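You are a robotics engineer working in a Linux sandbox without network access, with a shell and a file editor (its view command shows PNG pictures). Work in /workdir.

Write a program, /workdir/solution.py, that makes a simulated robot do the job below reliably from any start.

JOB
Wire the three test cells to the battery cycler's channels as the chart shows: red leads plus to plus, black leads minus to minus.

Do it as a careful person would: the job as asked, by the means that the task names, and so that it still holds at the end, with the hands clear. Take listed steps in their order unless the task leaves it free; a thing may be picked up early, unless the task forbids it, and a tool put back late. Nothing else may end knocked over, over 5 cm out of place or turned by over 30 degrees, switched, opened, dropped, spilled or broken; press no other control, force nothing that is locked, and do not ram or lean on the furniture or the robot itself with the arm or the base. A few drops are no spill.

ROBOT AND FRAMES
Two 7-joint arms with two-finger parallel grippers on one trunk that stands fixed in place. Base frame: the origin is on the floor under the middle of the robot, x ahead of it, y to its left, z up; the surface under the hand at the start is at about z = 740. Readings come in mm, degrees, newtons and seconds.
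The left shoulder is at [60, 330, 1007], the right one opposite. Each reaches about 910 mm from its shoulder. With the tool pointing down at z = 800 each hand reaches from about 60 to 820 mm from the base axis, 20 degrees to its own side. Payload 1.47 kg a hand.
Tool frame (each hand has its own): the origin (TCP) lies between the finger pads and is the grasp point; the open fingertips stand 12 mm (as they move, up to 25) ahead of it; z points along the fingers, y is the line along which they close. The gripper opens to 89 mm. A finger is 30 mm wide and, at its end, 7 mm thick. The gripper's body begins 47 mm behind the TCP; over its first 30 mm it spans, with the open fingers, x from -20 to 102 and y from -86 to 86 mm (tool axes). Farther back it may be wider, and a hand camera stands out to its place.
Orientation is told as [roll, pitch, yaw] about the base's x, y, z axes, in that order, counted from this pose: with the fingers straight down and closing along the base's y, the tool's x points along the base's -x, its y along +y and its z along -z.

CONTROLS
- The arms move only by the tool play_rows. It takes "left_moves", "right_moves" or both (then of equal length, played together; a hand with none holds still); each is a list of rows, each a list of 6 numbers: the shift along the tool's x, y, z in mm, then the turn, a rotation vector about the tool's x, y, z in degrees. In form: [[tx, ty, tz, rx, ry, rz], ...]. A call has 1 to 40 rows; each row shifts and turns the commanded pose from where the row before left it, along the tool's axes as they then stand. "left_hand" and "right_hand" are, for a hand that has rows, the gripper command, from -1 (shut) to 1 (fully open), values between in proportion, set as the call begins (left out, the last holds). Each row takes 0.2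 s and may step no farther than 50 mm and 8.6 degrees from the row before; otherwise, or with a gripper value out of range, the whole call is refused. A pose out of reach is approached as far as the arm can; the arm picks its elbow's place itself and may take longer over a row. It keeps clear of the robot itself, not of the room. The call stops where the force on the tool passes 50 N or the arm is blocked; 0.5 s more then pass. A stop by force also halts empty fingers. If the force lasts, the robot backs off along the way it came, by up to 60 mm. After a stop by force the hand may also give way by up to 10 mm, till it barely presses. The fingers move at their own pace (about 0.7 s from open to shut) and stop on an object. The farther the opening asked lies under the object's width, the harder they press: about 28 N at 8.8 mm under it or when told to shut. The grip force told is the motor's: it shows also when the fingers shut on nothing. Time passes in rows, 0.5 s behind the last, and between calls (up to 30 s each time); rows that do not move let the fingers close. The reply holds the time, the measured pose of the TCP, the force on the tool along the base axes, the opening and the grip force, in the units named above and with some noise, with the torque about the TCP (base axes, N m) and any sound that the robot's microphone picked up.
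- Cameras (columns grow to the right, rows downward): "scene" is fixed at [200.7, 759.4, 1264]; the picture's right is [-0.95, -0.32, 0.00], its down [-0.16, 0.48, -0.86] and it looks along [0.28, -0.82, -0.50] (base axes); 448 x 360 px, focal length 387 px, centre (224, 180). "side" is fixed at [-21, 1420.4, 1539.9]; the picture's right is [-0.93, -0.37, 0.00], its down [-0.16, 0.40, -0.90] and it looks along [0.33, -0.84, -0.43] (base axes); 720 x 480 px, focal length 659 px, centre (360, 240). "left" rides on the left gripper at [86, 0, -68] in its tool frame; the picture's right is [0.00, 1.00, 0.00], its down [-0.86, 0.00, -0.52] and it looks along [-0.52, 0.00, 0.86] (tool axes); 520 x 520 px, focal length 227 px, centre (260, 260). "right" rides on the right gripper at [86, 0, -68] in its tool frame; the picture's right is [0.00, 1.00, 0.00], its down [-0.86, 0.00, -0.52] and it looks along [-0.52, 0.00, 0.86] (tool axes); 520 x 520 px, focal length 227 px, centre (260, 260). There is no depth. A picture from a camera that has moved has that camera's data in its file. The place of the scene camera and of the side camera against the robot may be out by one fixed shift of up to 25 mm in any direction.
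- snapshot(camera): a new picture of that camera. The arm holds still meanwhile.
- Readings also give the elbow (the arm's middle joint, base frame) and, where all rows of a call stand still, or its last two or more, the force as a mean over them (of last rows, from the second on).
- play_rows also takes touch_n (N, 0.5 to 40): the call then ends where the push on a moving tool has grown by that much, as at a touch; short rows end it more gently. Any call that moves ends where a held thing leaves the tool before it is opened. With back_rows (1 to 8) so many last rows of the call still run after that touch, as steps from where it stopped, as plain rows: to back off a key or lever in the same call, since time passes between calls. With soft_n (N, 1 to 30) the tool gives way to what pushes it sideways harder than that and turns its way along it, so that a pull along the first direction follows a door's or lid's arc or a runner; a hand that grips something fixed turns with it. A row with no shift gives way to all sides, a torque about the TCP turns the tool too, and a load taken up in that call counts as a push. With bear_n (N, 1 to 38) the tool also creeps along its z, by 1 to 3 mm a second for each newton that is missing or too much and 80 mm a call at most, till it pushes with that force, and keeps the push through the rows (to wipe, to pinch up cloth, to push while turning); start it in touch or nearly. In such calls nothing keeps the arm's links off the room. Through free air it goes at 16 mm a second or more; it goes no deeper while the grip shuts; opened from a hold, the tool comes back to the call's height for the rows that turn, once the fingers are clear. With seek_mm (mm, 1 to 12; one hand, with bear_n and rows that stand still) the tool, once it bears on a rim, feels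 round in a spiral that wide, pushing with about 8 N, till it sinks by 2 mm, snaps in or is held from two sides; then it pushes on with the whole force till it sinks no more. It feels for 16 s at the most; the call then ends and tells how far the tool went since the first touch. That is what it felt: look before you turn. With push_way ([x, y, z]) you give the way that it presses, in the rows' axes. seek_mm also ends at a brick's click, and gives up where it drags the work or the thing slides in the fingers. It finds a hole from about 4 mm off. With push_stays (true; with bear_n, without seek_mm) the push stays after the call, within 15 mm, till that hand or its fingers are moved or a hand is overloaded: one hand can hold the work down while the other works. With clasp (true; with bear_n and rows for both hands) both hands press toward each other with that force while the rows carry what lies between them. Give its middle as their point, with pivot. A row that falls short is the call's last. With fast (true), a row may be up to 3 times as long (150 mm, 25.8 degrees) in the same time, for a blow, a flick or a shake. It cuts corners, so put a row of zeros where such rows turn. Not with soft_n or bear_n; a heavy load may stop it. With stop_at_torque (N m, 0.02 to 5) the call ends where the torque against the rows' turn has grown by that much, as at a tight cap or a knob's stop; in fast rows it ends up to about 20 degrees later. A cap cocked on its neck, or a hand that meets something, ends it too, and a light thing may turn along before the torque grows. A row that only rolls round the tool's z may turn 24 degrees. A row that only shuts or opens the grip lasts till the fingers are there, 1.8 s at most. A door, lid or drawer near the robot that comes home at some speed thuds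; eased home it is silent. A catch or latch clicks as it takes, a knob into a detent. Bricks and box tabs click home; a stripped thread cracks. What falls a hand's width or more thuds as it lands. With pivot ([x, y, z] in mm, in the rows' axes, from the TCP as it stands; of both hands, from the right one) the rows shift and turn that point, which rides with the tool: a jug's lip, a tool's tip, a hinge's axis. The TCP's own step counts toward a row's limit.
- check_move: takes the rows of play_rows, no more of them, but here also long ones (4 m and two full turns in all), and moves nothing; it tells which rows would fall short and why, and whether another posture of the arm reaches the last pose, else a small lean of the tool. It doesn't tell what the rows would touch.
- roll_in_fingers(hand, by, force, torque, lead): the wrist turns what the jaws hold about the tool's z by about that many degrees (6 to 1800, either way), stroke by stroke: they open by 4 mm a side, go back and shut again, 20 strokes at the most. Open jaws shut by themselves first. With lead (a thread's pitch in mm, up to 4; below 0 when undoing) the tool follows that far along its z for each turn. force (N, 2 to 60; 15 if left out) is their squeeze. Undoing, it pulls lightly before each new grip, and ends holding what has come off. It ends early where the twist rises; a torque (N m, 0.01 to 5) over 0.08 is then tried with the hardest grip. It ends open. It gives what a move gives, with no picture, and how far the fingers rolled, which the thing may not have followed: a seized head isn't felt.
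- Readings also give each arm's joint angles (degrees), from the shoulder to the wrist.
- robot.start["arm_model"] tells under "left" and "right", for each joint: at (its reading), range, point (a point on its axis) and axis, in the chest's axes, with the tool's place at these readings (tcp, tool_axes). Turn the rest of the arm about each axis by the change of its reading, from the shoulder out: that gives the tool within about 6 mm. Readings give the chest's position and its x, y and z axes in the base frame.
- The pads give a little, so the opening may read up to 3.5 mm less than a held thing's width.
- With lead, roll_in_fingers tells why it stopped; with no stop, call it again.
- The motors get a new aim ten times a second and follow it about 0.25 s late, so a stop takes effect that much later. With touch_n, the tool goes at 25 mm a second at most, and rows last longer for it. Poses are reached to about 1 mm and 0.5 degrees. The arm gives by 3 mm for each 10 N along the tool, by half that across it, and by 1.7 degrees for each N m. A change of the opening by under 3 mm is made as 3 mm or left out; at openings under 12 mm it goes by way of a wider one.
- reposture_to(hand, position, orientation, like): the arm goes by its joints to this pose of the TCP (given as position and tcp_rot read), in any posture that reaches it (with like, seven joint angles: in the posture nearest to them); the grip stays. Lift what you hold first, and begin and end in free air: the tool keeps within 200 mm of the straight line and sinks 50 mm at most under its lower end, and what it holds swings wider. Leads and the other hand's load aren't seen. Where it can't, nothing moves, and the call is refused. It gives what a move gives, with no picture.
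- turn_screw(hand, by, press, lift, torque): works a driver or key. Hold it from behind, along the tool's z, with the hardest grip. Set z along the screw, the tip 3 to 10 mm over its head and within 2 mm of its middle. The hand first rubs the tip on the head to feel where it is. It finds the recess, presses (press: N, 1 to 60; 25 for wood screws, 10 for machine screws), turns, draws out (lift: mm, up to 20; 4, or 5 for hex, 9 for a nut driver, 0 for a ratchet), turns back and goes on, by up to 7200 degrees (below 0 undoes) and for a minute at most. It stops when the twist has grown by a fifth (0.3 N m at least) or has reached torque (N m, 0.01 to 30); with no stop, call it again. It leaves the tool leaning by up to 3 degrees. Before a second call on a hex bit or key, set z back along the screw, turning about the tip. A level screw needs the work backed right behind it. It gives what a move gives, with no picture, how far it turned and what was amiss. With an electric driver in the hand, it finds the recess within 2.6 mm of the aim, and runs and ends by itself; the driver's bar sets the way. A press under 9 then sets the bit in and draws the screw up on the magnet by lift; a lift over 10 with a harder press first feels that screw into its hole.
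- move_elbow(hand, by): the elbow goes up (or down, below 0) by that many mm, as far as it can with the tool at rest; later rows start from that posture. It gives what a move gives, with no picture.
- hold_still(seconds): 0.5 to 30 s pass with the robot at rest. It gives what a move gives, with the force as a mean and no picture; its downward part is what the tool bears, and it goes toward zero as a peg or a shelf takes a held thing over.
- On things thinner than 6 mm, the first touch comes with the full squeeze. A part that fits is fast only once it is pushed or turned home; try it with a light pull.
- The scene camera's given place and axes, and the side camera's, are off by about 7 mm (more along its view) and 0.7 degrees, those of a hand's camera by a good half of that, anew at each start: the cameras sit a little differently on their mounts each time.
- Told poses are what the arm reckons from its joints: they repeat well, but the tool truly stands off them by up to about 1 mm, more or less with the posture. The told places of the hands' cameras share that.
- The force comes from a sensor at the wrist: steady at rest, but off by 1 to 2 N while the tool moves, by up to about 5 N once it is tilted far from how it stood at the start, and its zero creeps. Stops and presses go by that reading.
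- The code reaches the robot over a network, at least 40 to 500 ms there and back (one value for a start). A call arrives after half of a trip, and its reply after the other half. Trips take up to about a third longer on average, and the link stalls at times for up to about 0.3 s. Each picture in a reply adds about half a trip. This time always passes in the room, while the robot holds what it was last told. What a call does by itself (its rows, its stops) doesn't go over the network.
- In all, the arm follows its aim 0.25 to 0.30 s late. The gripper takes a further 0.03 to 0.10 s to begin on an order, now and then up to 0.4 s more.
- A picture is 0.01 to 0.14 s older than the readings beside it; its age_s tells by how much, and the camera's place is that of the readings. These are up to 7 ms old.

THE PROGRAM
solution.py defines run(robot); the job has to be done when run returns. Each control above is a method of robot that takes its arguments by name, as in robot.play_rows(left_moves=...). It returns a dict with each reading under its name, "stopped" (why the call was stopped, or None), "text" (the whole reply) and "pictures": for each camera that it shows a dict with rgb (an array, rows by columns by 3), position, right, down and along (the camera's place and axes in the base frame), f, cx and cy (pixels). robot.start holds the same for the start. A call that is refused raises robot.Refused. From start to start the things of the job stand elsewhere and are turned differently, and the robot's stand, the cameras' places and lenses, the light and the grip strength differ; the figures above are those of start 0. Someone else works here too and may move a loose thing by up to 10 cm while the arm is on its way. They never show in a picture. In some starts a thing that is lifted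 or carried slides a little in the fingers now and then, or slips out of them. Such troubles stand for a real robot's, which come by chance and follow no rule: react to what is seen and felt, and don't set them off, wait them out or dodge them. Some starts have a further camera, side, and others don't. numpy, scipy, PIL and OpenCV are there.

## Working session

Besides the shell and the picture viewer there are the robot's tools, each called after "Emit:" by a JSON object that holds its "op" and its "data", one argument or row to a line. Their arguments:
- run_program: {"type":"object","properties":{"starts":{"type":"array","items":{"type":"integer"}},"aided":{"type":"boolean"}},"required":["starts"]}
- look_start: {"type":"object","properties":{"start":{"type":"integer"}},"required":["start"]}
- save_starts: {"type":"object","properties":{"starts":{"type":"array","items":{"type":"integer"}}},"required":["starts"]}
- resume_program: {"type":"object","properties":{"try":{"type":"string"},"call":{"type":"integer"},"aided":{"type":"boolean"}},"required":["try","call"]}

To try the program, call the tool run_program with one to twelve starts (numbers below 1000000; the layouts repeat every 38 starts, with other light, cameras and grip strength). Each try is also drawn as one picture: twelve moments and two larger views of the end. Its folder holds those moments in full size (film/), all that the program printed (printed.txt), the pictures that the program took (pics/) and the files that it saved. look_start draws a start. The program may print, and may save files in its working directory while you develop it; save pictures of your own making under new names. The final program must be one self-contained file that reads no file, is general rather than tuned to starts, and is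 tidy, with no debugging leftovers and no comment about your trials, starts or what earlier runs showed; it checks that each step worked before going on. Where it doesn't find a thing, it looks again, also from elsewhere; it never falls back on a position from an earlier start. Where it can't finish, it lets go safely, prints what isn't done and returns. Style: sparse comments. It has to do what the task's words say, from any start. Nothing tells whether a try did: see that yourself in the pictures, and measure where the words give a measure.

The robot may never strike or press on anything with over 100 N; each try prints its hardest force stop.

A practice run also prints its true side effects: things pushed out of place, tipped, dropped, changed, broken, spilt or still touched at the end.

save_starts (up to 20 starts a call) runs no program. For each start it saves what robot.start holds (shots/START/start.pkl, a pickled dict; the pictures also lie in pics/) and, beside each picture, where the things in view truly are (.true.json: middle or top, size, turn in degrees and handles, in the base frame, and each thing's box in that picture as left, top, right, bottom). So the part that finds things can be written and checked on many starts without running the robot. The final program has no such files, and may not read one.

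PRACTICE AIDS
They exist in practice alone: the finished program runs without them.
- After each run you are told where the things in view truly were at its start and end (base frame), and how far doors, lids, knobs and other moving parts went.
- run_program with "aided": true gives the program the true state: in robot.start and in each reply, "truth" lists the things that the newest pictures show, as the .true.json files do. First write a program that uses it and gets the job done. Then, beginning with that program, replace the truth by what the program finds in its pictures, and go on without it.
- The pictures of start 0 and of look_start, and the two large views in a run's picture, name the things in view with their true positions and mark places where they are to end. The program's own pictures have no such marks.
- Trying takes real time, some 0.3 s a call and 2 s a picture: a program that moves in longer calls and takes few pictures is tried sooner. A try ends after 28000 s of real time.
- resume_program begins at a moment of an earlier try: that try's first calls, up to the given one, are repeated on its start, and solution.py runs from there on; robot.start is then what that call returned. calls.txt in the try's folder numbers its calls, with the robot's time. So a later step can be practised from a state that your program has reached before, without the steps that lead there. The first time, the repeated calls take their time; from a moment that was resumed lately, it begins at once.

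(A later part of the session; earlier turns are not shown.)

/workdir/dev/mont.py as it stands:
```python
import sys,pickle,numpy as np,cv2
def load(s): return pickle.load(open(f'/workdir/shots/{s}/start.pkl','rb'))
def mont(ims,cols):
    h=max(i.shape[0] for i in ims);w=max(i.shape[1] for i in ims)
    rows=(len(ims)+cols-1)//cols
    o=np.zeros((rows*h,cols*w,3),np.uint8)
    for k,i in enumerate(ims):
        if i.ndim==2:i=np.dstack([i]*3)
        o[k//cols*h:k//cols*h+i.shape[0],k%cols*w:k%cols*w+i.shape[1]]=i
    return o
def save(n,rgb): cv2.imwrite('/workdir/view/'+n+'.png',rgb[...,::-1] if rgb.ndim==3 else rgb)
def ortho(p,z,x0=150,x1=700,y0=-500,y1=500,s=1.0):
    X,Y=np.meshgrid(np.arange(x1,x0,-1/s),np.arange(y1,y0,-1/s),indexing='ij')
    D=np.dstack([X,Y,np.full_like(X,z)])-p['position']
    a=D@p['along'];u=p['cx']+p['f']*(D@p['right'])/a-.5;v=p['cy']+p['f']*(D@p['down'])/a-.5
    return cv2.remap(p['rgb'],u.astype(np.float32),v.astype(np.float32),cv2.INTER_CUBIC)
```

```bash
cd /workdir; cat dev/p4_plan.py dev/p5_job.py dev/dbg.py
```

```text
# ---------------------------------------------------------------- leads and their order

class Socket:
    def __init__(self, panel, index, name):
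        self.panel, self.index, self.name = panel, index, name
        self.plug, self.failures = None, 0

    def point(self, out=0.0):
        return self.panel.point(self.panel.offset(self.index), 0.0, out)


class Lead:
    """Two plugs on one cord, and the two sockets that they are to join."""

    def __init__(self, plugs, sockets):
        self.plugs, self.sockets = plugs, sockets
        self.bend = np.mean([plug.point(-CORD_LENGTH / 2) for plug in plugs], 0)

    def cord_after(self, socket, other_end):
        """Roughly how the cord will run once one plug is in this socket; other_end is a plug or a socket."""
        near = socket.point([44, 95])
        far = other_end.point([95, 44] if isinstance(other_end, Socket) else [-78, -27])
        bends = np.linspace((near[1] + far[0]) / 2, self.bend, 20)
        lengths = np.linalg.norm(bends - near[1], axis=1) + np.linalg.norm(bends - far[0], axis=1)
        corners = [*near, bends[np.abs(lengths + 102 - CORD_LENGTH).argmin()], *far]
        return np.concatenate([np.linspace(a, b, 12) for a, b in zip(corners, corners[1:])])[:, :2]


def pair_up(plugs):
    """Splits plugs of one colour into the pairs that lie closest side by side."""
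    def cost(order):
        return sum(np.linalg.norm(a.point([0, -60]) - b.point([0, -60])) for a, b in zip(order[::2], order[1::2]))

    best = min(itertools.permutations(plugs), key=cost)
    return sorted(zip(best[::2], best[1::2]), key=lambda pair: pair[0].centre[1] + pair[1].centre[1])


def next_step(leads):
    """The (plug, socket) to join next, so that as few cords as possible come to lie over loose plugs."""
    plugs = [plug for lead in leads for plug in lead.plugs]
    centres = np.array([plug.centre[:2] for plug in plugs])
    steps = []
    for lead in leads:
        for (plug, other), (socket, opposite) in itertools.product(*map(itertools.permutations, (lead.plugs, lead.sockets))):
            for second in (False, True):
                cord = lead.cord_after(socket, opposite if second else other)
                gaps = np.linalg.norm(centres[:, None] - cord, axis=2)
                gaps[plugs.index(other), len(cord) // 2:] = np.inf
                risks = dict(zip(plugs, 1 / (1 + (gaps.min(1) / 28) ** 4)))
                effort = np.linalg.norm(socket.point(17) - plug.centre) / 600
                effort += not second and np.linalg.norm(socket.point(17) - other.centre) > 0.7 * CORD_LENGTH
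                steps.append((plug, socket, (other, opposite), second, effort, risks))
    done = frozenset((socket.plug, socket) for lead in leads for socket in lead.sockets if socket.plug)
    beam, choice = {done: (0.0, None)}, None
    while beam:
        choice, following = min(beam.values(), key=lambda entry: entry[0])[1], {}
        for state, (cost, first) in beam.items():
            used = {thing for pair in state for thing in pair}
            for plug, socket, mate, second, effort, risks in steps:
                if plug in used or socket in used or socket.failures >= MAX_FAILURES or (mate in state) != second:
                    continue
                total = cost + effort + sum(risk for other, risk in risks.items() if other not in used and other is not plug)
                total += 0.0 if first else 0.5 * socket.failures
                if total < following.get(state | {(plug, socket)}, (np.inf,))[0]:
                    following[state | {(plug, socket)}] = (total, first or (plug, socket))
        beam = dict(sorted(following.items(), key=lambda item: item[1][0])[:400])
    return choice


# ---------------------------------------------------------------- the job

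class Job:
    def __init__(self, robot):
        self.arms = [Arm(robot, "left"), Arm(robot, "right")]
        self.arm = None
        self.panels, self.leads, self.wiring = None, [], []
        self.resting_pose = None

    @property
    def sockets(self):
        return [socket for lead in self.leads for socket in lead.sockets]

    @property
    def filled(self):
        return [socket for socket in self.sockets if socket.plug]

    @property
    def loose(self):
        return [plug for lead in self.leads for plug in lead.plugs if all(s.plug is not plug for s in lead.sockets)]

    def park(self, arm):
        arm.rise(HOVER_Z + 20)
        arm.move([380, 400 * arm.sign, 1020], down(0))

    def use(self, arm):
        if arm is not self.arm:
            self.park(self.arms[arm is self.arms[0]])
            self.arm = arm
        return arm

    def nearest_arm(self, place):
        return min(self.arms, key=lambda arm: arm.stretch(place))

    # ------------------------------------------------------------ looking

    def find_boxes(self):
        arm = self.arm
        arm.rise(HOVER_Z + 20)
        for place, pitch in (([380, 0, 1040], -15), ([330, 40, 1060], -22), ([400, -40, 1090], -15), ([330, 0, 980], -25)):
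            arm.move(place, [0, pitch, 0], width=89)
            panels = find_panels(arm.look())
            if panels:
                return panels
        raise Trouble("the cycler and the two cell holders weren't found")

    def calibrate_camera(self, arm):
        panels = [self.panels[1 - arm.sign], self.panels[1]]
        middle = (panels[0].pose[:3] + panels[1].pose[:3]) / 2
        poses = [((-110, 0, 90), (0, -30, 0)), ((-90, 60, 70), (0, -10, -25)), ((-90, -60, 70), (0, -10, 25)),
                 ((-70, 0, 75), (20, 0, 0)), ((-70, 0, 75), (-20, 0, 0))]
        arm.move([380, 0, 1040], [0, -15, 0], width=89)
        views = [arm.look()]
        for shift in (0, -25):
            for offset, angles in poses:
                arm.move(middle + offset + [shift, shift * arm.sign, 0], angles)
                views.append(arm.look())
            if calibrate(arm.camera, views, panels) < 0.5:
                return
        raise Trouble(f"the sockets couldn't be measured with the {arm.side} camera")

    def read_wiring(self):
        arm, cycler = self.arm, self.panels[1]
        arm.rise(1000)
        for ahead, left, z in ((60, 0, 1020), (40, 70, 1020), (40, -70, 1020), (20, 0, 960), (90, 0, 1050)):
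            arm.move([cycler.pose[0] + ahead, cycler.pose[1] + left, z], [0, -50, 0], width=89)
            rows = read_chart(arm.look(), cycler)
            if len(rows) == len(dict(rows)) == len({channel for _, channel in rows}) == 3:
                return rows
        raise Trouble("the chart couldn't be read")

    def sweep(self, arm, back=85.0):
        """Looks over the table on this arm's side, yielding a map from each place."""
        holder, cycler = self.panels[1 - arm.sign], self.panels[1]
        self.use(arm).rise(930)
        for aside in (60, 210, 360, 510):
            face = np.interp(aside, [100, 260], [cycler.pose[0], holder.pose[0]])
            arm.move([face - back, cycler.pose[1] + arm.sign * aside, 930], down(0), width=OPENING)
            yield TableMap(arm.look(), self.panels)

    def survey(self):
        self.use(self.arms[0])
        self.panels = self.find_boxes()
        seen = []
        for arm in self.arms:
            self.calibrate_camera(self.use(arm))
            self.wiring = self.wiring or self.read_wiring()
            seen += [plug for table in self.sweep(arm) for plug in table.plugs()]
        for back in (45.0, 170.0, 250.0, None):
            plugs = {colour: distinct(p for p in seen if p.colour == colour and p.score > 0.7)[:6] for colour in (RED, BLACK)}
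            if all(len(found) == 6 for found in plugs.values()):
                break
            if back is None:
                raise Trouble("not all of the six leads were found")
            seen += [plug for arm in self.arms for table in self.sweep(arm, back) for plug in table.plugs()]
        for pole, (colour, sign) in enumerate(((RED, "+"), (BLACK, "-"))):
            links = []
            for cell, channel in self.wiring:
                holder, place = divmod(CELLS.index(cell), 2)
                links.append([Socket(self.panels[2 * holder], 2 * place + pole, f"cell {cell} {sign}"),
                              Socket(self.panels[1], 2 * CHANNELS.index(channel) + pole, f"CH {channel} {sign}")])
            links.sort(key=lambda link: link[0].point()[1] + link[1].point()[1])
            self.leads += [Lead(pair, link) for pair, link in zip(pair_up(plugs[colour]), links)]

    def track(self, table):
        """Moves the loose plugs to where this map shows them; returns those that it shows."""
        shown, found = [], table.plugs()
        for colour in (RED, BLACK):
            known = [plug for plug in self.loose if plug.colour == colour]
            fresh = [plug for plug in found if plug.colour == colour]
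            gaps = np.array([[np.linalg.norm(a.centre - b.centre) for b in fresh] for a in known]).reshape(len(known), len(fresh))
            for i, j in zip(*linear_sum_assignment(np.sqrt(gaps))):
                if gaps[i, j] < 25 or fresh[j].score > 0.72:
                    known[i].centre, known[i].yaw = fresh[j].centre, fresh[j].yaw
                    shown.append(known[i])
        return shown

    def hover(self, plug, ahead=0.0, left=0.0):
        arm = self.arm if self.arm.stretch(plug.centre) < ARM_REACH else self.use(self.nearest_arm(plug.centre))
        arm.rise(HOVER_Z)
        yaw = arm.sign * np.clip(arm.sign * plug.yaw, -15, 40)
        arm.move(at_height(plug.centre + ahead * heading(yaw) + left * heading(yaw + 90), HOVER_Z), down(yaw), width=OPENING)
        return TableMap(arm.look(), self.panels)

    def locate(self, plug):
        """A map from right over the plug, wherever it has got to."""
        asides = (self.hover(plug, *aside) for aside in ((0, 60), (0, -60), (45, 0), (-80, 0)))
        sweeps = (table for back in (60.0, 170.0, 280.0) for arm in self.arms for table in self.sweep(arm, back))
        elsewhere = itertools.chain(asides, sweeps)
        for _ in range(6):
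            expected, table = plug.centre, self.hover(plug)
            if plug in self.track(table):
                if np.linalg.norm(plug.centre - expected) < 25:
                    return table
                continue
            table = next((table for table in elsewhere if plug in self.track(table)), None)
            if table is None:
                break
            if np.linalg.norm(plug.centre - table.view.position) < 160:
                return table
        raise Trouble(f"a {plug.colour} plug wasn't found")

    # ------------------------------------------------------------ handling

    def hand_fits(self, places, yaw):
        """Whether the finger links and the camera stay off the boxes with the fingers on the table here."""
        outline = np.array([[22, 0], [22, 68], [22, -68], [-15, 68], [-15, -68], [-90, 20], [-90, -20]])
        points = np.asarray(places)[..., None, :] + outline @ [heading(yaw), heading(yaw + 90)]
        return ~np.any([panel.covers(points, 2.0).any(-1) for panel in self.panels], 0)

    def can_grasp(self, arm, place, yaw):
        poses = [(at_height(place, z), down(yaw)) for z in (HOVER_Z, GRASP_Z)]
        return abs(yaw) < 200 and self.hand_fits(place, yaw) and arm.reaches(*poses)

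    def lower_onto(self, place, yaw, opening):
        """Brings the open fingers down at a place; returns how far over the table they stopped."""
        arm = self.arm
        arm.move(at_height(place, HOVER_Z), down(yaw), width=opening)
        arm.move(at_height(place, CARRY_Z - 20))
        arm.settle(at_height(place, CARRY_Z - 20), down(yaw))
        arm.move(at_height(place, GRASP_Z), down(yaw), touch_n=4.0)
        return arm.position[2] - GRASP_Z

    def shift(self, plug, table, clutter, taker):
        """Draws a plug that is hemmed in, askew or too far off to a clear place where `taker` can pick it up."""
        arm = self.arm
        holds = [(plug.point(ahead), plug.yaw, OPENING, abs(ahead + GRIP_BACK) / 4) for ahead in (-GRIP_BACK, 6, 16, -14, -24)]
        holds += [(point, yaw, 14.0, 8.0 + 2 * i) for i, (point, yaw) in enumerate(table.cord(plug)[3:-3:2])]
        holds.sort(key=lambda h: h[3] + table.overlap(clutter, h[0], h[1], (-16, 16, h[2] / 2 + 9)) + 12 * plug.shifts * np.random.rand())
        for (hold, along, opening, _), flip in itertools.product(holds, (0, 180)):
            yaw = arm.wrist_yaw(along + flip)
            if self.can_grasp(arm, hold, yaw):
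                break
        else:
            raise Trouble(f"a {plug.colour} plug can't be reached")
        new_yaw = arm.sign * flip + np.clip(yaw - arm.sign * flip, -15, 15)
        plug_yaw = wrap(new_yaw - flip)
        steps = np.mgrid[-140:141:10, -140:141:10, 0:1].reshape(3, -1).T
        goals = hold + steps
        grips = goals + (np.linalg.norm(plug.centre - hold) * np.sign((plug.centre - hold) @ heading(plug.yaw)) - GRIP_BACK) * heading(plug_yaw)
        ways = hold + steps[:, None] * np.linspace(0.2, 1, 5)[:, None]
        unknown = np.maximum(clutter, ~table.seen)
        cost = np.linalg.norm(steps, axis=1) / 4 + table.overlap(clutter, ways, along, FINGERS).mean(1) / 4
        cost += table.overlap(unknown, grips, plug_yaw, FINGERS, PIN_LANE) + table.overlap(unknown, grips, plug_yaw, (-30, 50, 32)) / 6
        fits = self.hand_fits(goals, new_yaw) & self.hand_fits(grips + 35 * heading(plug_yaw), plug_yaw)
        fits &= (np.linalg.norm(steps, axis=1) > 25) & (grips[:, 0] > min(panel.pose[0] for panel in self.panels) - 240)
        cost += 1e4 * ~fits + 10 * (np.maximum(taker.stretch(grips), arm.stretch(goals)) - ARM_REACH + 25).clip(0)
        goal = goals[cost.argmin()]
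        note('SHIFT', plug.colour, plug.centre, plug.yaw, 'hold', hold, yaw, opening, 'goal', goal, new_yaw, cost.min()) #DBG
        plug.shifts += 1
        if self.lower_onto(hold, yaw, opening) < 5 and arm.grip(0) > 1.5:
            say(arm, 'held') #DBG
            self.resting_pose = (at_height(arm.aim, GRASP_Z), down(yaw))
            arm.move(arm.aim + 4 * UP, touch_n=GUARD)
            arm.move(at_height(goal, arm.aim[2]), down(new_yaw), touch_n=GUARD)
            say(arm, 'drawn') #DBG
            plug.centre, plug.yaw = at_height(arm.position + grips[cost.argmin()] - goal, PLUG_Z), plug_yaw
            self.resting_pose = (at_height(arm.aim, GRASP_Z), arm.aim_angles)
        else: say(arm, 'not held') #DBG
        self.let_go()

    def let_go(self):
        """Sets down whatever the hand holds, opens it and lifts it clear."""
        arm = self.arm
        if self.resting_pose and arm.width > 1.5:
            position, angles = self.resting_pose
            if np.linalg.norm((arm.aim - position)[:2]) > 5:
                arm.move(at_height(arm.aim, max(arm.aim[2], min(CARRY_Z, arm.aim[2] + 45))), touch_n=GUARD)
                arm.move(at_height(position, arm.aim[2]), angles, touch_n=2 * GUARD)
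            arm.move(at_height(arm.aim, position[2] + 0.5), touch_n=4.0)
        self.resting_pose = None
        arm.grip(OPENING + 2)
        arm.rise(HOVER_Z)

    def pick_up(self, plug, socket):
        """Takes the plug squarely by its barrel; returns its pin's tip in the tool frame."""
        for _ in range(6):
            arms = [arm for arm in self.arms if arm.stretch(socket.point(20)) < ARM_REACH] or [self.nearest_arm(socket.point())]
            arm = min(arms, key=lambda a: max(a.stretch([socket.point(20), plug.centre])) + 4 * max(-a.sign * plug.yaw - 20, 0))
            self.use(arm if arm.stretch(plug.centre) < ARM_REACH else self.nearest_arm(plug.centre))
            table = self.locate(plug)
            clutter = table.clutter(plug, [other for other in self.loose if other is not plug], self.filled)
            grip, yaw = plug.point(-GRIP_BACK), arm.wrist_yaw(plug.yaw)
            blocked = table.overlap(clutter, grip, yaw, FINGERS, PIN_LANE)
            note('at', plug.colour, plug.centre, plug.yaw, 'blocked', float(blocked)); keep(table, clutter, plug) #DBG
            if blocked < 10 and not plug.awkward and arm.stretch(grip) < ARM_REACH and self.can_grasp(self.use(arm), grip, yaw):
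                break
            self.shift(plug, table, clutter, arm)
            plug.awkward = False
        else:
            raise Trouble(f"a {plug.colour} plug couldn't be got clear of the cords")
        plug.awkward = self.lower_onto(grip, yaw, OPENING) > 1.5 or abs(arm.grip(0) - BARREL_WIDTH) > 1.0
        say(arm, 'grip') #DBG
        if plug.awkward:
            raise Trouble(f"a {plug.colour} plug wasn't gripped squarely")
        self.resting_pose = (arm.aim, arm.aim_angles)
        return np.array([-PIN_TIP - GRIP_BACK, 0.0, arm.position[2] - PLUG_Z])

    def carry(self, plug, position, angles=None):
        arm = self.arm
        arrived = arm.move(position, angles, touch_n=GUARD)
        if not arrived: say(arm, 'carry stop') #DBG
        if abs(arm.width - BARREL_WIDTH) > 1.5 or "left the" in (arm.reply["stopped"] or ""):
            plug.centre = at_height(arm.position, PLUG_Z)
            raise Trouble(f"a {plug.colour} plug slipped")
        if not arrived:
            raise Trouble(f"a {plug.colour} lead caught on something")

    def plug_in(self, plug, socket, tip):
        arm, panel = self.arm, socket.panel

        def tool_at(depth):
            return socket.point(-depth) - tool_axes(yaw=panel.yaw) @ tip

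        def depth():
            return (arm.position + arm.axes @ tip - socket.point()) @ heading(panel.yaw)

        self.carry(plug, at_height(arm.aim, CARRY_Z))
        free = [i for i in range(panel.count) if all((s.panel, s.index) != (panel, i) for s in self.filled)]
        toward = np.sign((arm.aim - socket.point()) @ heading(panel.yaw + 90))
        for aside in (26 * toward, -20 * toward, 45 * toward):
            self.carry(plug, at_height(tool_at(-22) + aside * heading(panel.yaw + 90), CARRY_Z), down(panel.yaw))
            was = panel.pose.copy() #DBG
            shown = refit(panel, arm.look(), free)
            note('refit', shown, panel.pose - was) #DBG
            if socket.index in shown or len(shown) > 1:
                break
        else:
            self.let_go()
            for panel, found in zip(self.panels, self.find_boxes()):
                if np.linalg.norm(found.pose[:2] - panel.pose[:2]) > 12 or abs(found.yaw - panel.yaw) > 5:
                    panel.pose = found.pose
            raise Trouble(f"{socket.name} wasn't where it had been")
        self.carry(plug, at_height(tool_at(-14), CARRY_Z), down(panel.yaw))
        self.carry(plug, tool_at(-10))
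        arm.settle(tool_at(-8), down(panel.yaw))
        arm.look() #DBG
        arm.move(tool_at(9), down(panel.yaw), step=3.0, touch_n=11.0)
        say(arm, 'in %.1f' % depth()) #DBG
        seated, snapped = False, "snap" in arm.reply["text"]
        if depth() > 4.5:
            for target in (24, 27, 30, 33):
                arm.move(tool_at(target), down(panel.yaw), step=3.0)
                snapped |= "snap" in arm.reply["text"]
                push = -arm.read("contact_force") @ heading(panel.yaw)
                say(arm, 'home %d %.1f' % (target, depth())) #DBG
                seated = snapped and push > 10
                if seated or push > 26:
                    break
        if not seated:
            arm.move(tool_at(-14), down(panel.yaw), step=5.0)
            arm.look() #DBG
            raise Trouble(f"a plug didn't go home in {socket.name}")
        arm.move(arm.position, arm.angles)
        say(arm, 'unload') #DBG
        self.resting_pose, socket.plug = None, plug
        self.let_go()

    def wire(self):
        while step := next_step(self.leads):
            plug, socket = step
            note('=====', plug.colour, plug.centre, '->', socket.name) #DBG
            try:
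                self.plug_in(plug, socket, self.pick_up(plug, socket))
            except Trouble as trouble:
                print(f"Trying again: {trouble}.")
                note('TROUBLE', trouble) #DBG
                socket.failures += 1
                self.let_go()


def run(robot):
    job = Job(robot)
    try:
        job.survey()
        note(job.wiring, *[p.pose for p in job.panels], *[a.camera.correction for a in job.arms]) #DBG
        job.wire()
        undone = [socket.name for socket in job.sockets if not socket.plug]
        print(f"Not done: no plug in {', '.join(undone)}." if undone else "All three cells are wired.")
    except (Trouble, robot.Refused) as trouble:
        print(f"Not done: {trouble}.")
        job.let_go()
    finally: dump([p.pose for p in job.panels]) #DBG
    final(job) #DBG
    for arm in job.arms:
        job.park(arm)

# ---- development hooks
import pickle as _pk, sys as _sys
np.set_printoptions(precision=1, suppress=True, linewidth=200)
LOG, SCENES, TEXT = [], [], []
_look = Arm.look
def _look2(self, *a, **k):
    v = _look(self, *a, **k)
    tag = _sys._getframe(1).f_code.co_name
    LOG.append(dict(side=self.side, rgb=v.rgb.astype(np.uint8), position=v.position, axes=v.axes, width=v.width, cam=self.camera.__dict__, t=self.reply['time_s'], truth=self.reply.get('truth'), tag=tag))
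    note('[pic %d %s %s t=%.0f]' % (len(LOG) - 1, self.side, tag, self.reply['time_s']))
    return v
Arm.look = _look2
def note(*a):
    TEXT.append(' '.join(str(np.round(x, 1)) if isinstance(x, (float, np.ndarray)) else str(x) for x in a))
def say(a, tag=''):
    r = a.reply; h = a.side
    note(tag, r['time_s'], h[0], r[h + '_position'], r[h + '_tcp_rot'], 'F', r[h + '_contact_force'], 'M', r[h + '_moment'], 'w', r[h + '_width'], r[h + '_gripper_force'], r['stopped'] or '', *[l for l in r['text'].split('\n') if not l.startswith(('left_', 'right_', 'chest', 'time_s')) and 'allow a turn' not in l])
def scene(robot):
    SCENES.append(robot.snapshot(camera='scene')['pictures']['scene']['rgb'])
def dump(extra=None):
    _pk.dump((LOG, extra), open('log.pkl', 'wb'))
    _pk.dump(SCENES, open('scenes.pkl', 'wb'))
    open('notes.txt', 'w').write('\n'.join(TEXT) + '\n')
def keep(table, clutter, plug):
    X = np.stack(np.meshgrid(*[np.arange(len(clutter))] * 2, indexing='ij'), -1) + table.corner
    rgb = np.nan_to_num(table.view.sample(np.dstack([X, np.full(X.shape[:2], PLUG_Z)])))
    rgb[..., 1] += 70 * clutter
    rgb = np.ascontiguousarray(rgb.clip(0, 255).astype(np.uint8))
    table.draw(rgb, plug.point(np.array([-20, 12, 12, -20, -20]), np.array([19, 19, -19, -19, 19])), 1, (255, 255, 0))
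    c = table.cord(plug)
    if c: table.draw(rgb, [p for p, _ in c], 1, (255, 255, 255))
    i, j = (plug.centre[:2] - table.corner).astype(int)
    im = np.pad(rgb, ((200, 200), (200, 200), (0, 0)))[i + 50:i + 290, j + 90:j + 310][::-1, ::-1].copy()
    cv2.putText(im, str(len(LOG) - 1), (2, 14), 0, .5, (255, 255, 0), 1)
    SCENES.append(im)
def final(job):
    a = job.use(job.arms[0]); a.rise(950); a.move([job.panels[1].pose[0] - 130, job.panels[1].pose[1] + 130, 990], [0, -8, 0], width=89); a.look()
    a = job.use(job.arms[1]); a.rise(950); a.move([job.panels[1].pose[0] - 130, job.panels[1].pose[1] - 130, 990], [0, -8, 0], width=89); a.look()
    dump([p.pose for p in job.panels])
    print('shifts', sum(t.startswith('SHIFT') for t in TEXT), 'pics', len(LOG))
```

```bash
cd /workdir; cat dev/show.py; grep -n '' runs/012_start0/notes.txt | sed 's/ M \[[^]]*\]//' | cut -c1-190 | sed -n 1,140p
```

```text
import sys;sys.path.insert(0,'/workdir/dev')
from mont import *
# show.py run cols scale idx...
L,ex=pickle.load(open('/workdir/runs/'+sys.argv[1]+'/log.pkl','rb'))
cols=int(sys.argv[2]);sc=float(sys.argv[3])
idx=[]
for a in sys.argv[4:]:
    if '-' in a: idx+=range(int(a.split('-')[0]),min(len(L),int(a.split('-')[1])+1))
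    else: idx.append(int(a))
ims=[]
for i in idx:
    im=cv2.resize(L[i]['rgb'][::-1,::-1],None,fx=sc,fy=sc,interpolation=cv2.INTER_CUBIC if sc>1 else cv2.INTER_AREA)
    cv2.putText(im,f"{i} {L[i]['side'][0]} {L[i].get('tag','')}",(4,16),0,.55,(255,255,0),2)
    ims.append(im)
save('a',mont(ims,cols))
1:[pic 0 left find_boxes t=7]
2:[pic 1 left calibrate_camera t=10]
3:[pic 2 left calibrate_camera t=14]
4:[pic 3 left calibrate_camera t=18]
5:[pic 4 left calibrate_camera t=22]
6:[pic 5 left calibrate_camera t=26]
7:[pic 6 left calibrate_camera t=29]
8:[pic 7 left read_wiring t=37]
9:[pic 8 left sweep t=42]
10:[pic 9 left sweep t=46]
11:[pic 10 left sweep t=50]
12:[pic 11 left sweep t=53]
13:[pic 12 right calibrate_camera t=62]
14:[pic 13 right calibrate_camera t=65]
15:[pic 14 right calibrate_camera t=69]
16:[pic 15 right calibrate_camera t=75]
17:[pic 16 right calibrate_camera t=79]
18:[pic 17 right calibrate_camera t=83]
19:[pic 18 right sweep t=88]
20:[pic 19 right sweep t=91]
21:[pic 20 right sweep t=95]
22:[pic 21 right sweep t=98]
23:[('A', '3'), ('B', '1'), ('D', '4')] [565.5 302.7 789.9   4.1] [566.6   7.8 790.1   1.5] [ 582.4 -281.2  789.9    0.5] [ 1.6 -4.6  3.4 -0.2  0.3 -0.6] [-2.8 -2.  11.8 -0.   0.3  0.1]
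24:===== black [510.7 -20.7 746.5] -> CH 3 -
25:[pic 22 right hover t=105]
26:at black [510.6 -21.1 746.5] -0.9 blocked 0.0
27:grip 113.8 r [505.5, -21.5, 766.6] [0.0, 0.0, -1.2] F [-0.1, 0.1, 0.2] w 12.7 27.9 
28:[pic 23 right plug_in t=120]
29:refit [0, 1, 2, 3, 6, 7] [ 0.  -0.2  0.  -0.1]
30:[pic 24 right plug_in t=127]
31:in 6.6 129.3 r [535.6, -50.0, 810.4] [-0.1, 0.2, 1.4] F [-4.8, -1.4, 1.3] w 12.7 27.6 
32:home 24 18.9 131.3 r [548.0, -49.4, 810.4] [-0.3, 0.5, 1.4] F [-12.6, -4.5, 3.8] w 12.7 27.9  heard: snap
33:unload 132.3 r [547.9, -49.4, 810.4] [-0.3, 0.4, 1.3] F [-1.2, -0.3, -0.3] w 12.7 27.6 
34:===== red [473.7 107.6 746.5] -> CH 3 +
35:[pic 25 left hover t=144]
36:at red [473.9 108.1 746.5] 11.6 blocked 0.0
37:grip 152.1 l [469.6, 106.8, 765.6] [0.0, -0.3, 11.6] F [-0.3, -0.4, 0.2] w 12.7 27.5 
38:[pic 26 left plug_in t=162]
39:refit [0, 1, 2, 6, 7] [-0.   0.6  0.   0.3]
40:[pic 27 left plug_in t=170]
41:in 7.0 172.7 l [535.2, -11.7, 809.0] [0.3, 0.0, 1.6] F [-4.0, -1.2, 0.5] w 12.7 27.6 
42:home 24 19.5 174.7 l [547.8, -11.4, 809.3] [0.4, 0.3, 1.6] F [-9.4, 0.4, 2.5] w 12.7 27.7  heard: snap
43:home 27 19.9 175.6 l [548.2, -11.5, 809.3] [0.6, 0.5, 1.6] F [-16.4, 2.3, 6.0] w 12.7 27.5 
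44:unload 176.7 l [548.1, -11.6, 809.3] [0.8, 0.4, 1.8] F [0.5, -2.8, -0.7] w 12.7 28.3 
45:===== black [480.4 227.1 746.5] -> cell B -
46:[pic 28 left hover t=184]
47:at black [480.4 227.6 746.5] 9.7 blocked 0.0
48:grip 193.8 l [476.0, 226.8, 766.0] [-0.2, 0.1, 9.6] F [-0.4, -0.5, 0.0] w 12.7 28.0 
49:[pic 29 left plug_in t=201]
50:refit [0, 1, 2] [0.3 0.1 0.  0.1]
51:[pic 30 left plug_in t=208]
52:in 7.0 210.5 l [538.2, 243.6, 809.3] [-0.1, 0.3, 4.1] F [-4.0, -1.1, 1.3] w 12.7 27.9 
53:home 24 19.5 212.4 l [550.8, 244.2, 809.5] [-0.1, 0.6, 4.1] F [-11.0, -0.5, 4.3] w 12.7 27.4  heard: snap
54:unload 213.4 l [550.8, 244.2, 809.5] [-0.1, 0.6, 4.1] F [-1.1, -0.6, -0.5] w 12.7 27.5 
55:===== black [489.1 176.4 746.5] -> CH 1 -
56:[pic 31 left hover t=220]
57:at black [494.8 173.3 746.5] 12.1 blocked 0.0
58:grip 228.9 l [491.1, 172.6, 766.1] [0.1, -0.1, 12.2] F [-0.5, -0.8, -0.6] w 12.7 27.2 
59:[pic 32 left plug_in t=237]
60:refit [2, 3] [ 0.7  0.1  0.  -0.1]
61:[pic 33 left plug_in t=245]
62:in 7.0 247.1 l [532.8, 102.2, 809.5] [-0.1, 0.3, 1.8] F [-3.8, -0.2, 1.9] w 12.7 27.9 
63:home 24 19.4 248.9 l [545.3, 102.5, 809.7] [0.0, 0.5, 1.7] F [-11.6, 0.8, 5.5] w 12.7 28.5  heard: snap
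64:unload 249.9 l [545.3, 102.5, 809.6] [0.0, 0.4, 1.6] F [-2.2, -0.5, 1.5] w 12.7 28.1 
65:===== red [400.7 270.5 746.5] -> CH 1 +
66:[pic 34 left hover t=257]
67:at red [403.1 270.2 746.5] -20.4 blocked 0.0
68:grip 266.0 l [399.6, 271.3, 765.2] [0.2, -0.2, -20.6] F [-0.4, -0.4, -0.5] w 12.7 28.0 
69:[pic 35 left plug_in t=279]
70:refit [2, 3] [ 0.3 -0.4  0.  -0. ]
71:[pic 36 left plug_in t=286]
72:in 3.6 289.2 l [528.8, 139.5, 808.3] [0.1, 0.7, 2.0] F [-1.1, -0.3, 0.0] w 12.7 28.3 stopped in row 6 (left hand): the force on the tool changed by as much as was asked; the commanded pos
73:[pic 37 left plug_in t=292]
74:TROUBLE a plug didn't go home in CH 1 +
75:===== red [484.7  57.5 746.5] -> cell A +
76:[pic 38 left hover t=314]
77:at red [501.1  52.6 746.5] 41.2 blocked 0.0
78:grip 321.9 l [496.7, 49.8, 765.8] [0.1, 0.0, 41.0] F [-0.4, -0.3, 0.0] w 12.7 28.0 
79:[pic 39 left plug_in t=339]
80:refit [2] [ 0.9 -0.3  0.   0. ]
81:[pic 40 left plug_in t=343]
82:refit [1, 2] [ 0.1 -0.   0.  -0.1]
83:[pic 41 left plug_in t=351]
84:in 1.4 353.3 l [525.4, 356.6, 808.4] [-0.1, 0.6, 3.8] F [-1.1, -0.6, 0.5] w 12.7 28.1 stopped in row 6 (left hand): the force on the tool changed by as much as was asked; the commanded po
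85:[pic 42 left plug_in t=356]
86:TROUBLE a plug didn't go home in cell A +
87:===== black [ 513.6 -319.5  746.5] -> cell D -
88:[pic 43 right hover t=387]
89:at black [ 513.7 -320.4  746.5] 8.8 blocked 0.0
90:grip 395.2 r [509.7, -321.3, 766.1] [0.3, 0.1, 9.1] F [-0.4, -0.3, -0.6] w 12.7 28.2 
91:[pic 44 right plug_in t=402]
92:refit [0, 1] [-0.   0.4  0.  -0. ]
93:[pic 45 right plug_in t=409]
94:in 7.1 411.0 r [551.0, -338.2, 809.7] [-0.3, 0.2, 0.3] F [-6.4, -1.1, 1.2] w 12.7 28.0 
95:home 24 18.6 413.0 r [562.7, -338.1, 809.8] [-0.4, 0.6, 0.3] F [-14.6, -2.3, 4.5] w 12.7 28.3  heard: snap
96:unload 413.9 r [562.7, -338.1, 809.8] [-0.4, 0.6, 0.3] F [-0.9, -0.6, -0.7] w 12.7 28.0 
97:===== red [ 478.6 -210.5  746.5] -> cell D +
98:[pic 46 right hover t=420]
99:at red [ 478.7 -210.6  746.5] 29.7 blocked 0.0
100:grip 427.8 r [474.8, -212.8, 765.8] [-0.1, 0.2, 29.5] F [-0.8, -0.3, -0.6] w 12.7 27.6 
101:[pic 47 right plug_in t=437]
102:refit [0] [ 0.   0.2  0.  -0. ]
103:[pic 48 right plug_in t=441]
104:refit [0, 1] [-0.2 -0.4  0.   0.1]
105:[pic 49 right plug_in t=449]
106:in 7.0 451.0 r [550.4, -300.3, 809.0] [-0.3, -0.1, 0.6] F [-5.1, -2.4, 1.4] w 12.7 27.9 
107:home 24 19.4 452.8 r [562.9, -299.9, 809.1] [-0.3, 0.2, 0.7] F [-11.3, -2.5, 3.4] w 12.7 27.8  heard: snap
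108:unload 453.7 r [562.8, -299.8, 809.0] [-0.4, -0.1, 0.6] F [0.0, -1.9, -0.7] w 12.7 27.9 
109:===== red [420.9 319.  746.5] -> cell B +
110:[pic 50 left hover t=463]
111:at red [412.3 313.5 746.5] 17.9 blocked 48.9
112:SHIFT red [412.3 313.5 746.5] 17.9 hold [427.5 318.4 746.5] 17.9 20.0 goal [407.5 338.4 746.5] 15.0 7.1
113:held 473.7 l [427.4, 317.8, 765.7] [-0.3, 0.2, 17.8] F [-0.5, -0.6, -0.1] w 13.3 28.3 
114:drawn 476.6 l [408.0, 337.6, 769.7] [-0.3, 0.1, 15.0] F [-0.8, -0.4, -0.1] w 13.3 27.8 
115:[pic 51 left hover t=483]
116:at red [393.5 333.5 746.5] 15.4 blocked 0.0
117:grip 490.7 l [389.5, 331.5, 765.7] [-0.2, 0.1, 15.4] F [-0.8, -0.7, -0.3] w 12.7 27.5 
118:[pic 52 left plug_in t=502]
119:refit [0] [-0.5  0.3  0.   0. ]
120:[pic 53 left plug_in t=507]
121:refit [0, 1] [0.1 0.4 0.  0.1]
122:[pic 54 left plug_in t=513]
123:in 7.5 515.4 l [536.5, 281.6, 809.3] [0.2, 0.3, 3.9] F [-5.1, -2.1, 2.0] w 12.7 27.3 
124:home 24 19.5 517.4 l [548.6, 282.3, 809.7] [0.2, 0.6, 3.9] F [-9.8, -2.0, 4.4] w 12.7 27.8  heard: snap
125:home 27 19.7 518.3 l [548.8, 282.3, 809.8] [0.3, 0.8, 4.0] F [-17.5, -1.8, 7.9] w 12.7 28.4 
126:unload 519.3 l [548.7, 282.3, 809.8] [0.3, 0.7, 3.9] F [-1.3, -0.5, -0.1] w 12.7 28.0 
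127:===== black [507.6 -72.6 746.5] -> cell A -
128:[pic 55 left hover t=527]
129:at black [516.3 -75.2 746.5] 9.9 blocked 292.9
130:SHIFT black [516.3 -75.2 746.5] 9.9 hold [502.5 -77.6 746.5] 9.9 20.0 goal [ 502.5 -117.6  746.5] 9.9 16.2
131:held 538.4 l [501.9, -77.1, 766.0] [-0.1, 0.3, 9.9] F [-0.6, 0.0, 1.2] w 12.7 28.2 
132:drawn 541.8 l [501.7, -117.8, 769.3] [-0.1, 0.4, 9.9] F [-1.0, 0.1, -0.3] w 12.7 28.0 
133:[pic 56 left hover t=549]
134:at black [ 518.  -116.4  746.5] 2.3 blocked 0.0
135:grip 556.5 l [514.1, -116.9, 766.1] [0.2, -0.1, 2.4] F [-0.7, -0.5, 0.0] w 12.7 28.0 
136:[pic 57 left plug_in t=579]
137:refit [0] [-0.2 -0.4  0.   0. ]
138:[pic 58 left plug_in t=583]
139:refit [] [0. 0. 0. 0.]
140:[pic 59 left plug_in t=588]
```

```bash
cd /workdir; cat > dev/crop.py <<'E'
import sys;sys.path.insert(0,'/workdir/dev')
from mont import *
# crop.py run cols scale x0 y0 x1 y1 idx...
L,ex=pickle.load(open('/workdir/runs/'+sys.argv[1]+'/log.pkl','rb'))
cols=int(sys.argv[2]);sc=float(sys.argv[3]);x0,y0,x1,y1=map(int,sys.argv[4:8])
idx=[]
for a in sys.argv[8:]:
    if '-' in a: idx+=range(int(a.split('-')[0]),min(len(L),int(a.split('-')[1])+1))
    else: idx.append(int(a))
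ims=[]
for i in idx:
    im=cv2.resize(L[i]['rgb'][y0:y1,x0:x1][::-1,::-1],None,fx=sc,fy=sc,interpolation=cv2.INTER_CUBIC if sc>1 else cv2.INTER_AREA)
    cv2.putText(im,f"{i} {L[i]['side'][0]} {L[i].get('tag','')}",(4,16),0,.55,(255,255,0),2)
    ims.append(im)
save('a',mont(ims,cols))
E
python3 dev/crop.py 012_start0 4 2.2 180 130 340 340 32 33 35 36 37 39 41 42
```

```text
(no output)
```

View /workdir/view/a.png

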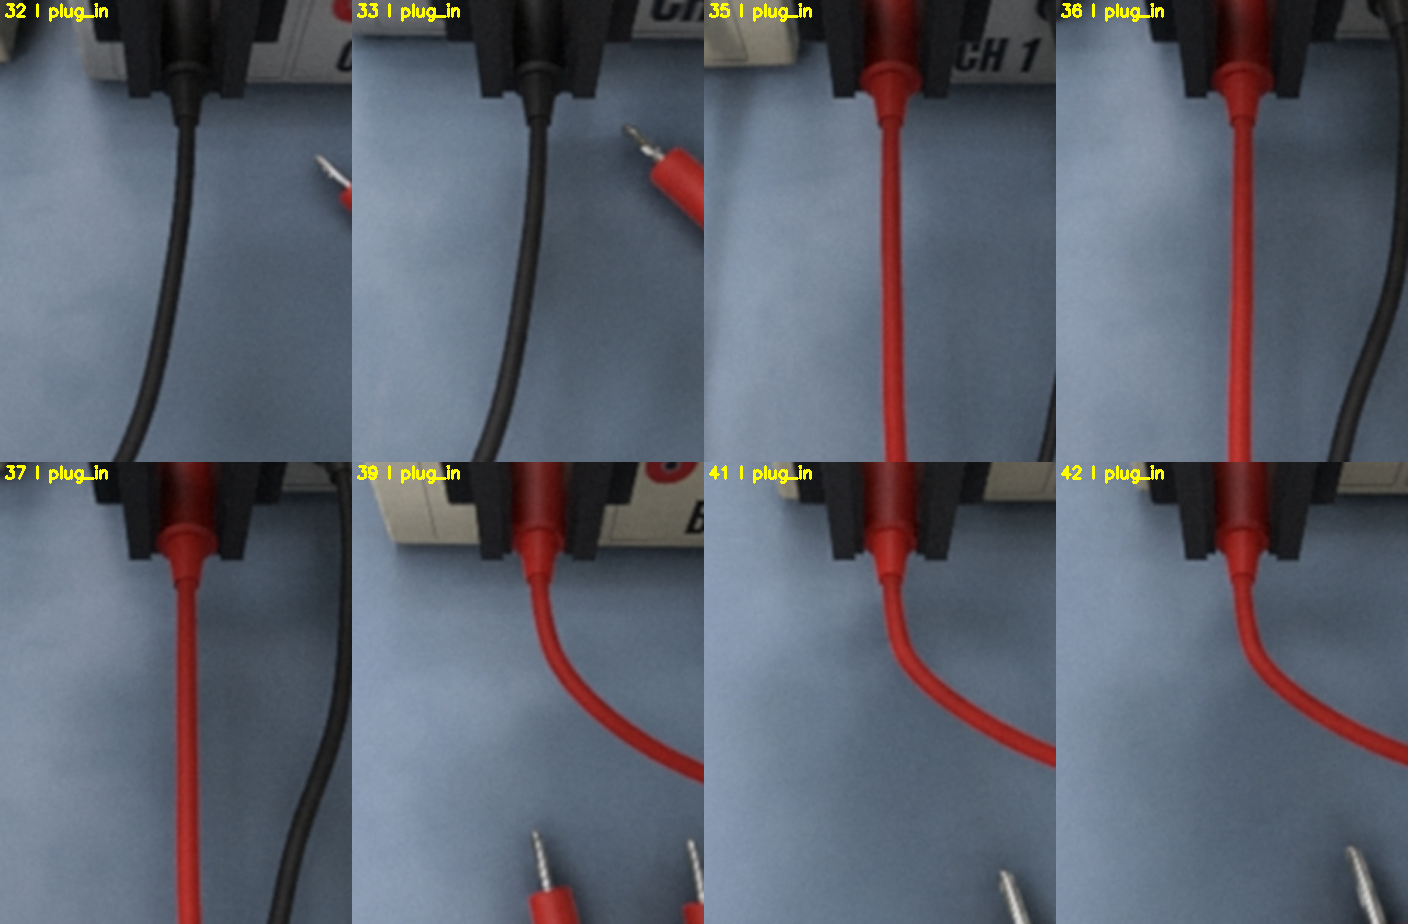

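```bash
cd /workdir; python3 dev/crop.py 012_start0 5 2.2 200 260 320 440 32 33 35 36 37 39 41 42 48 49
```

```text
(no output)
```

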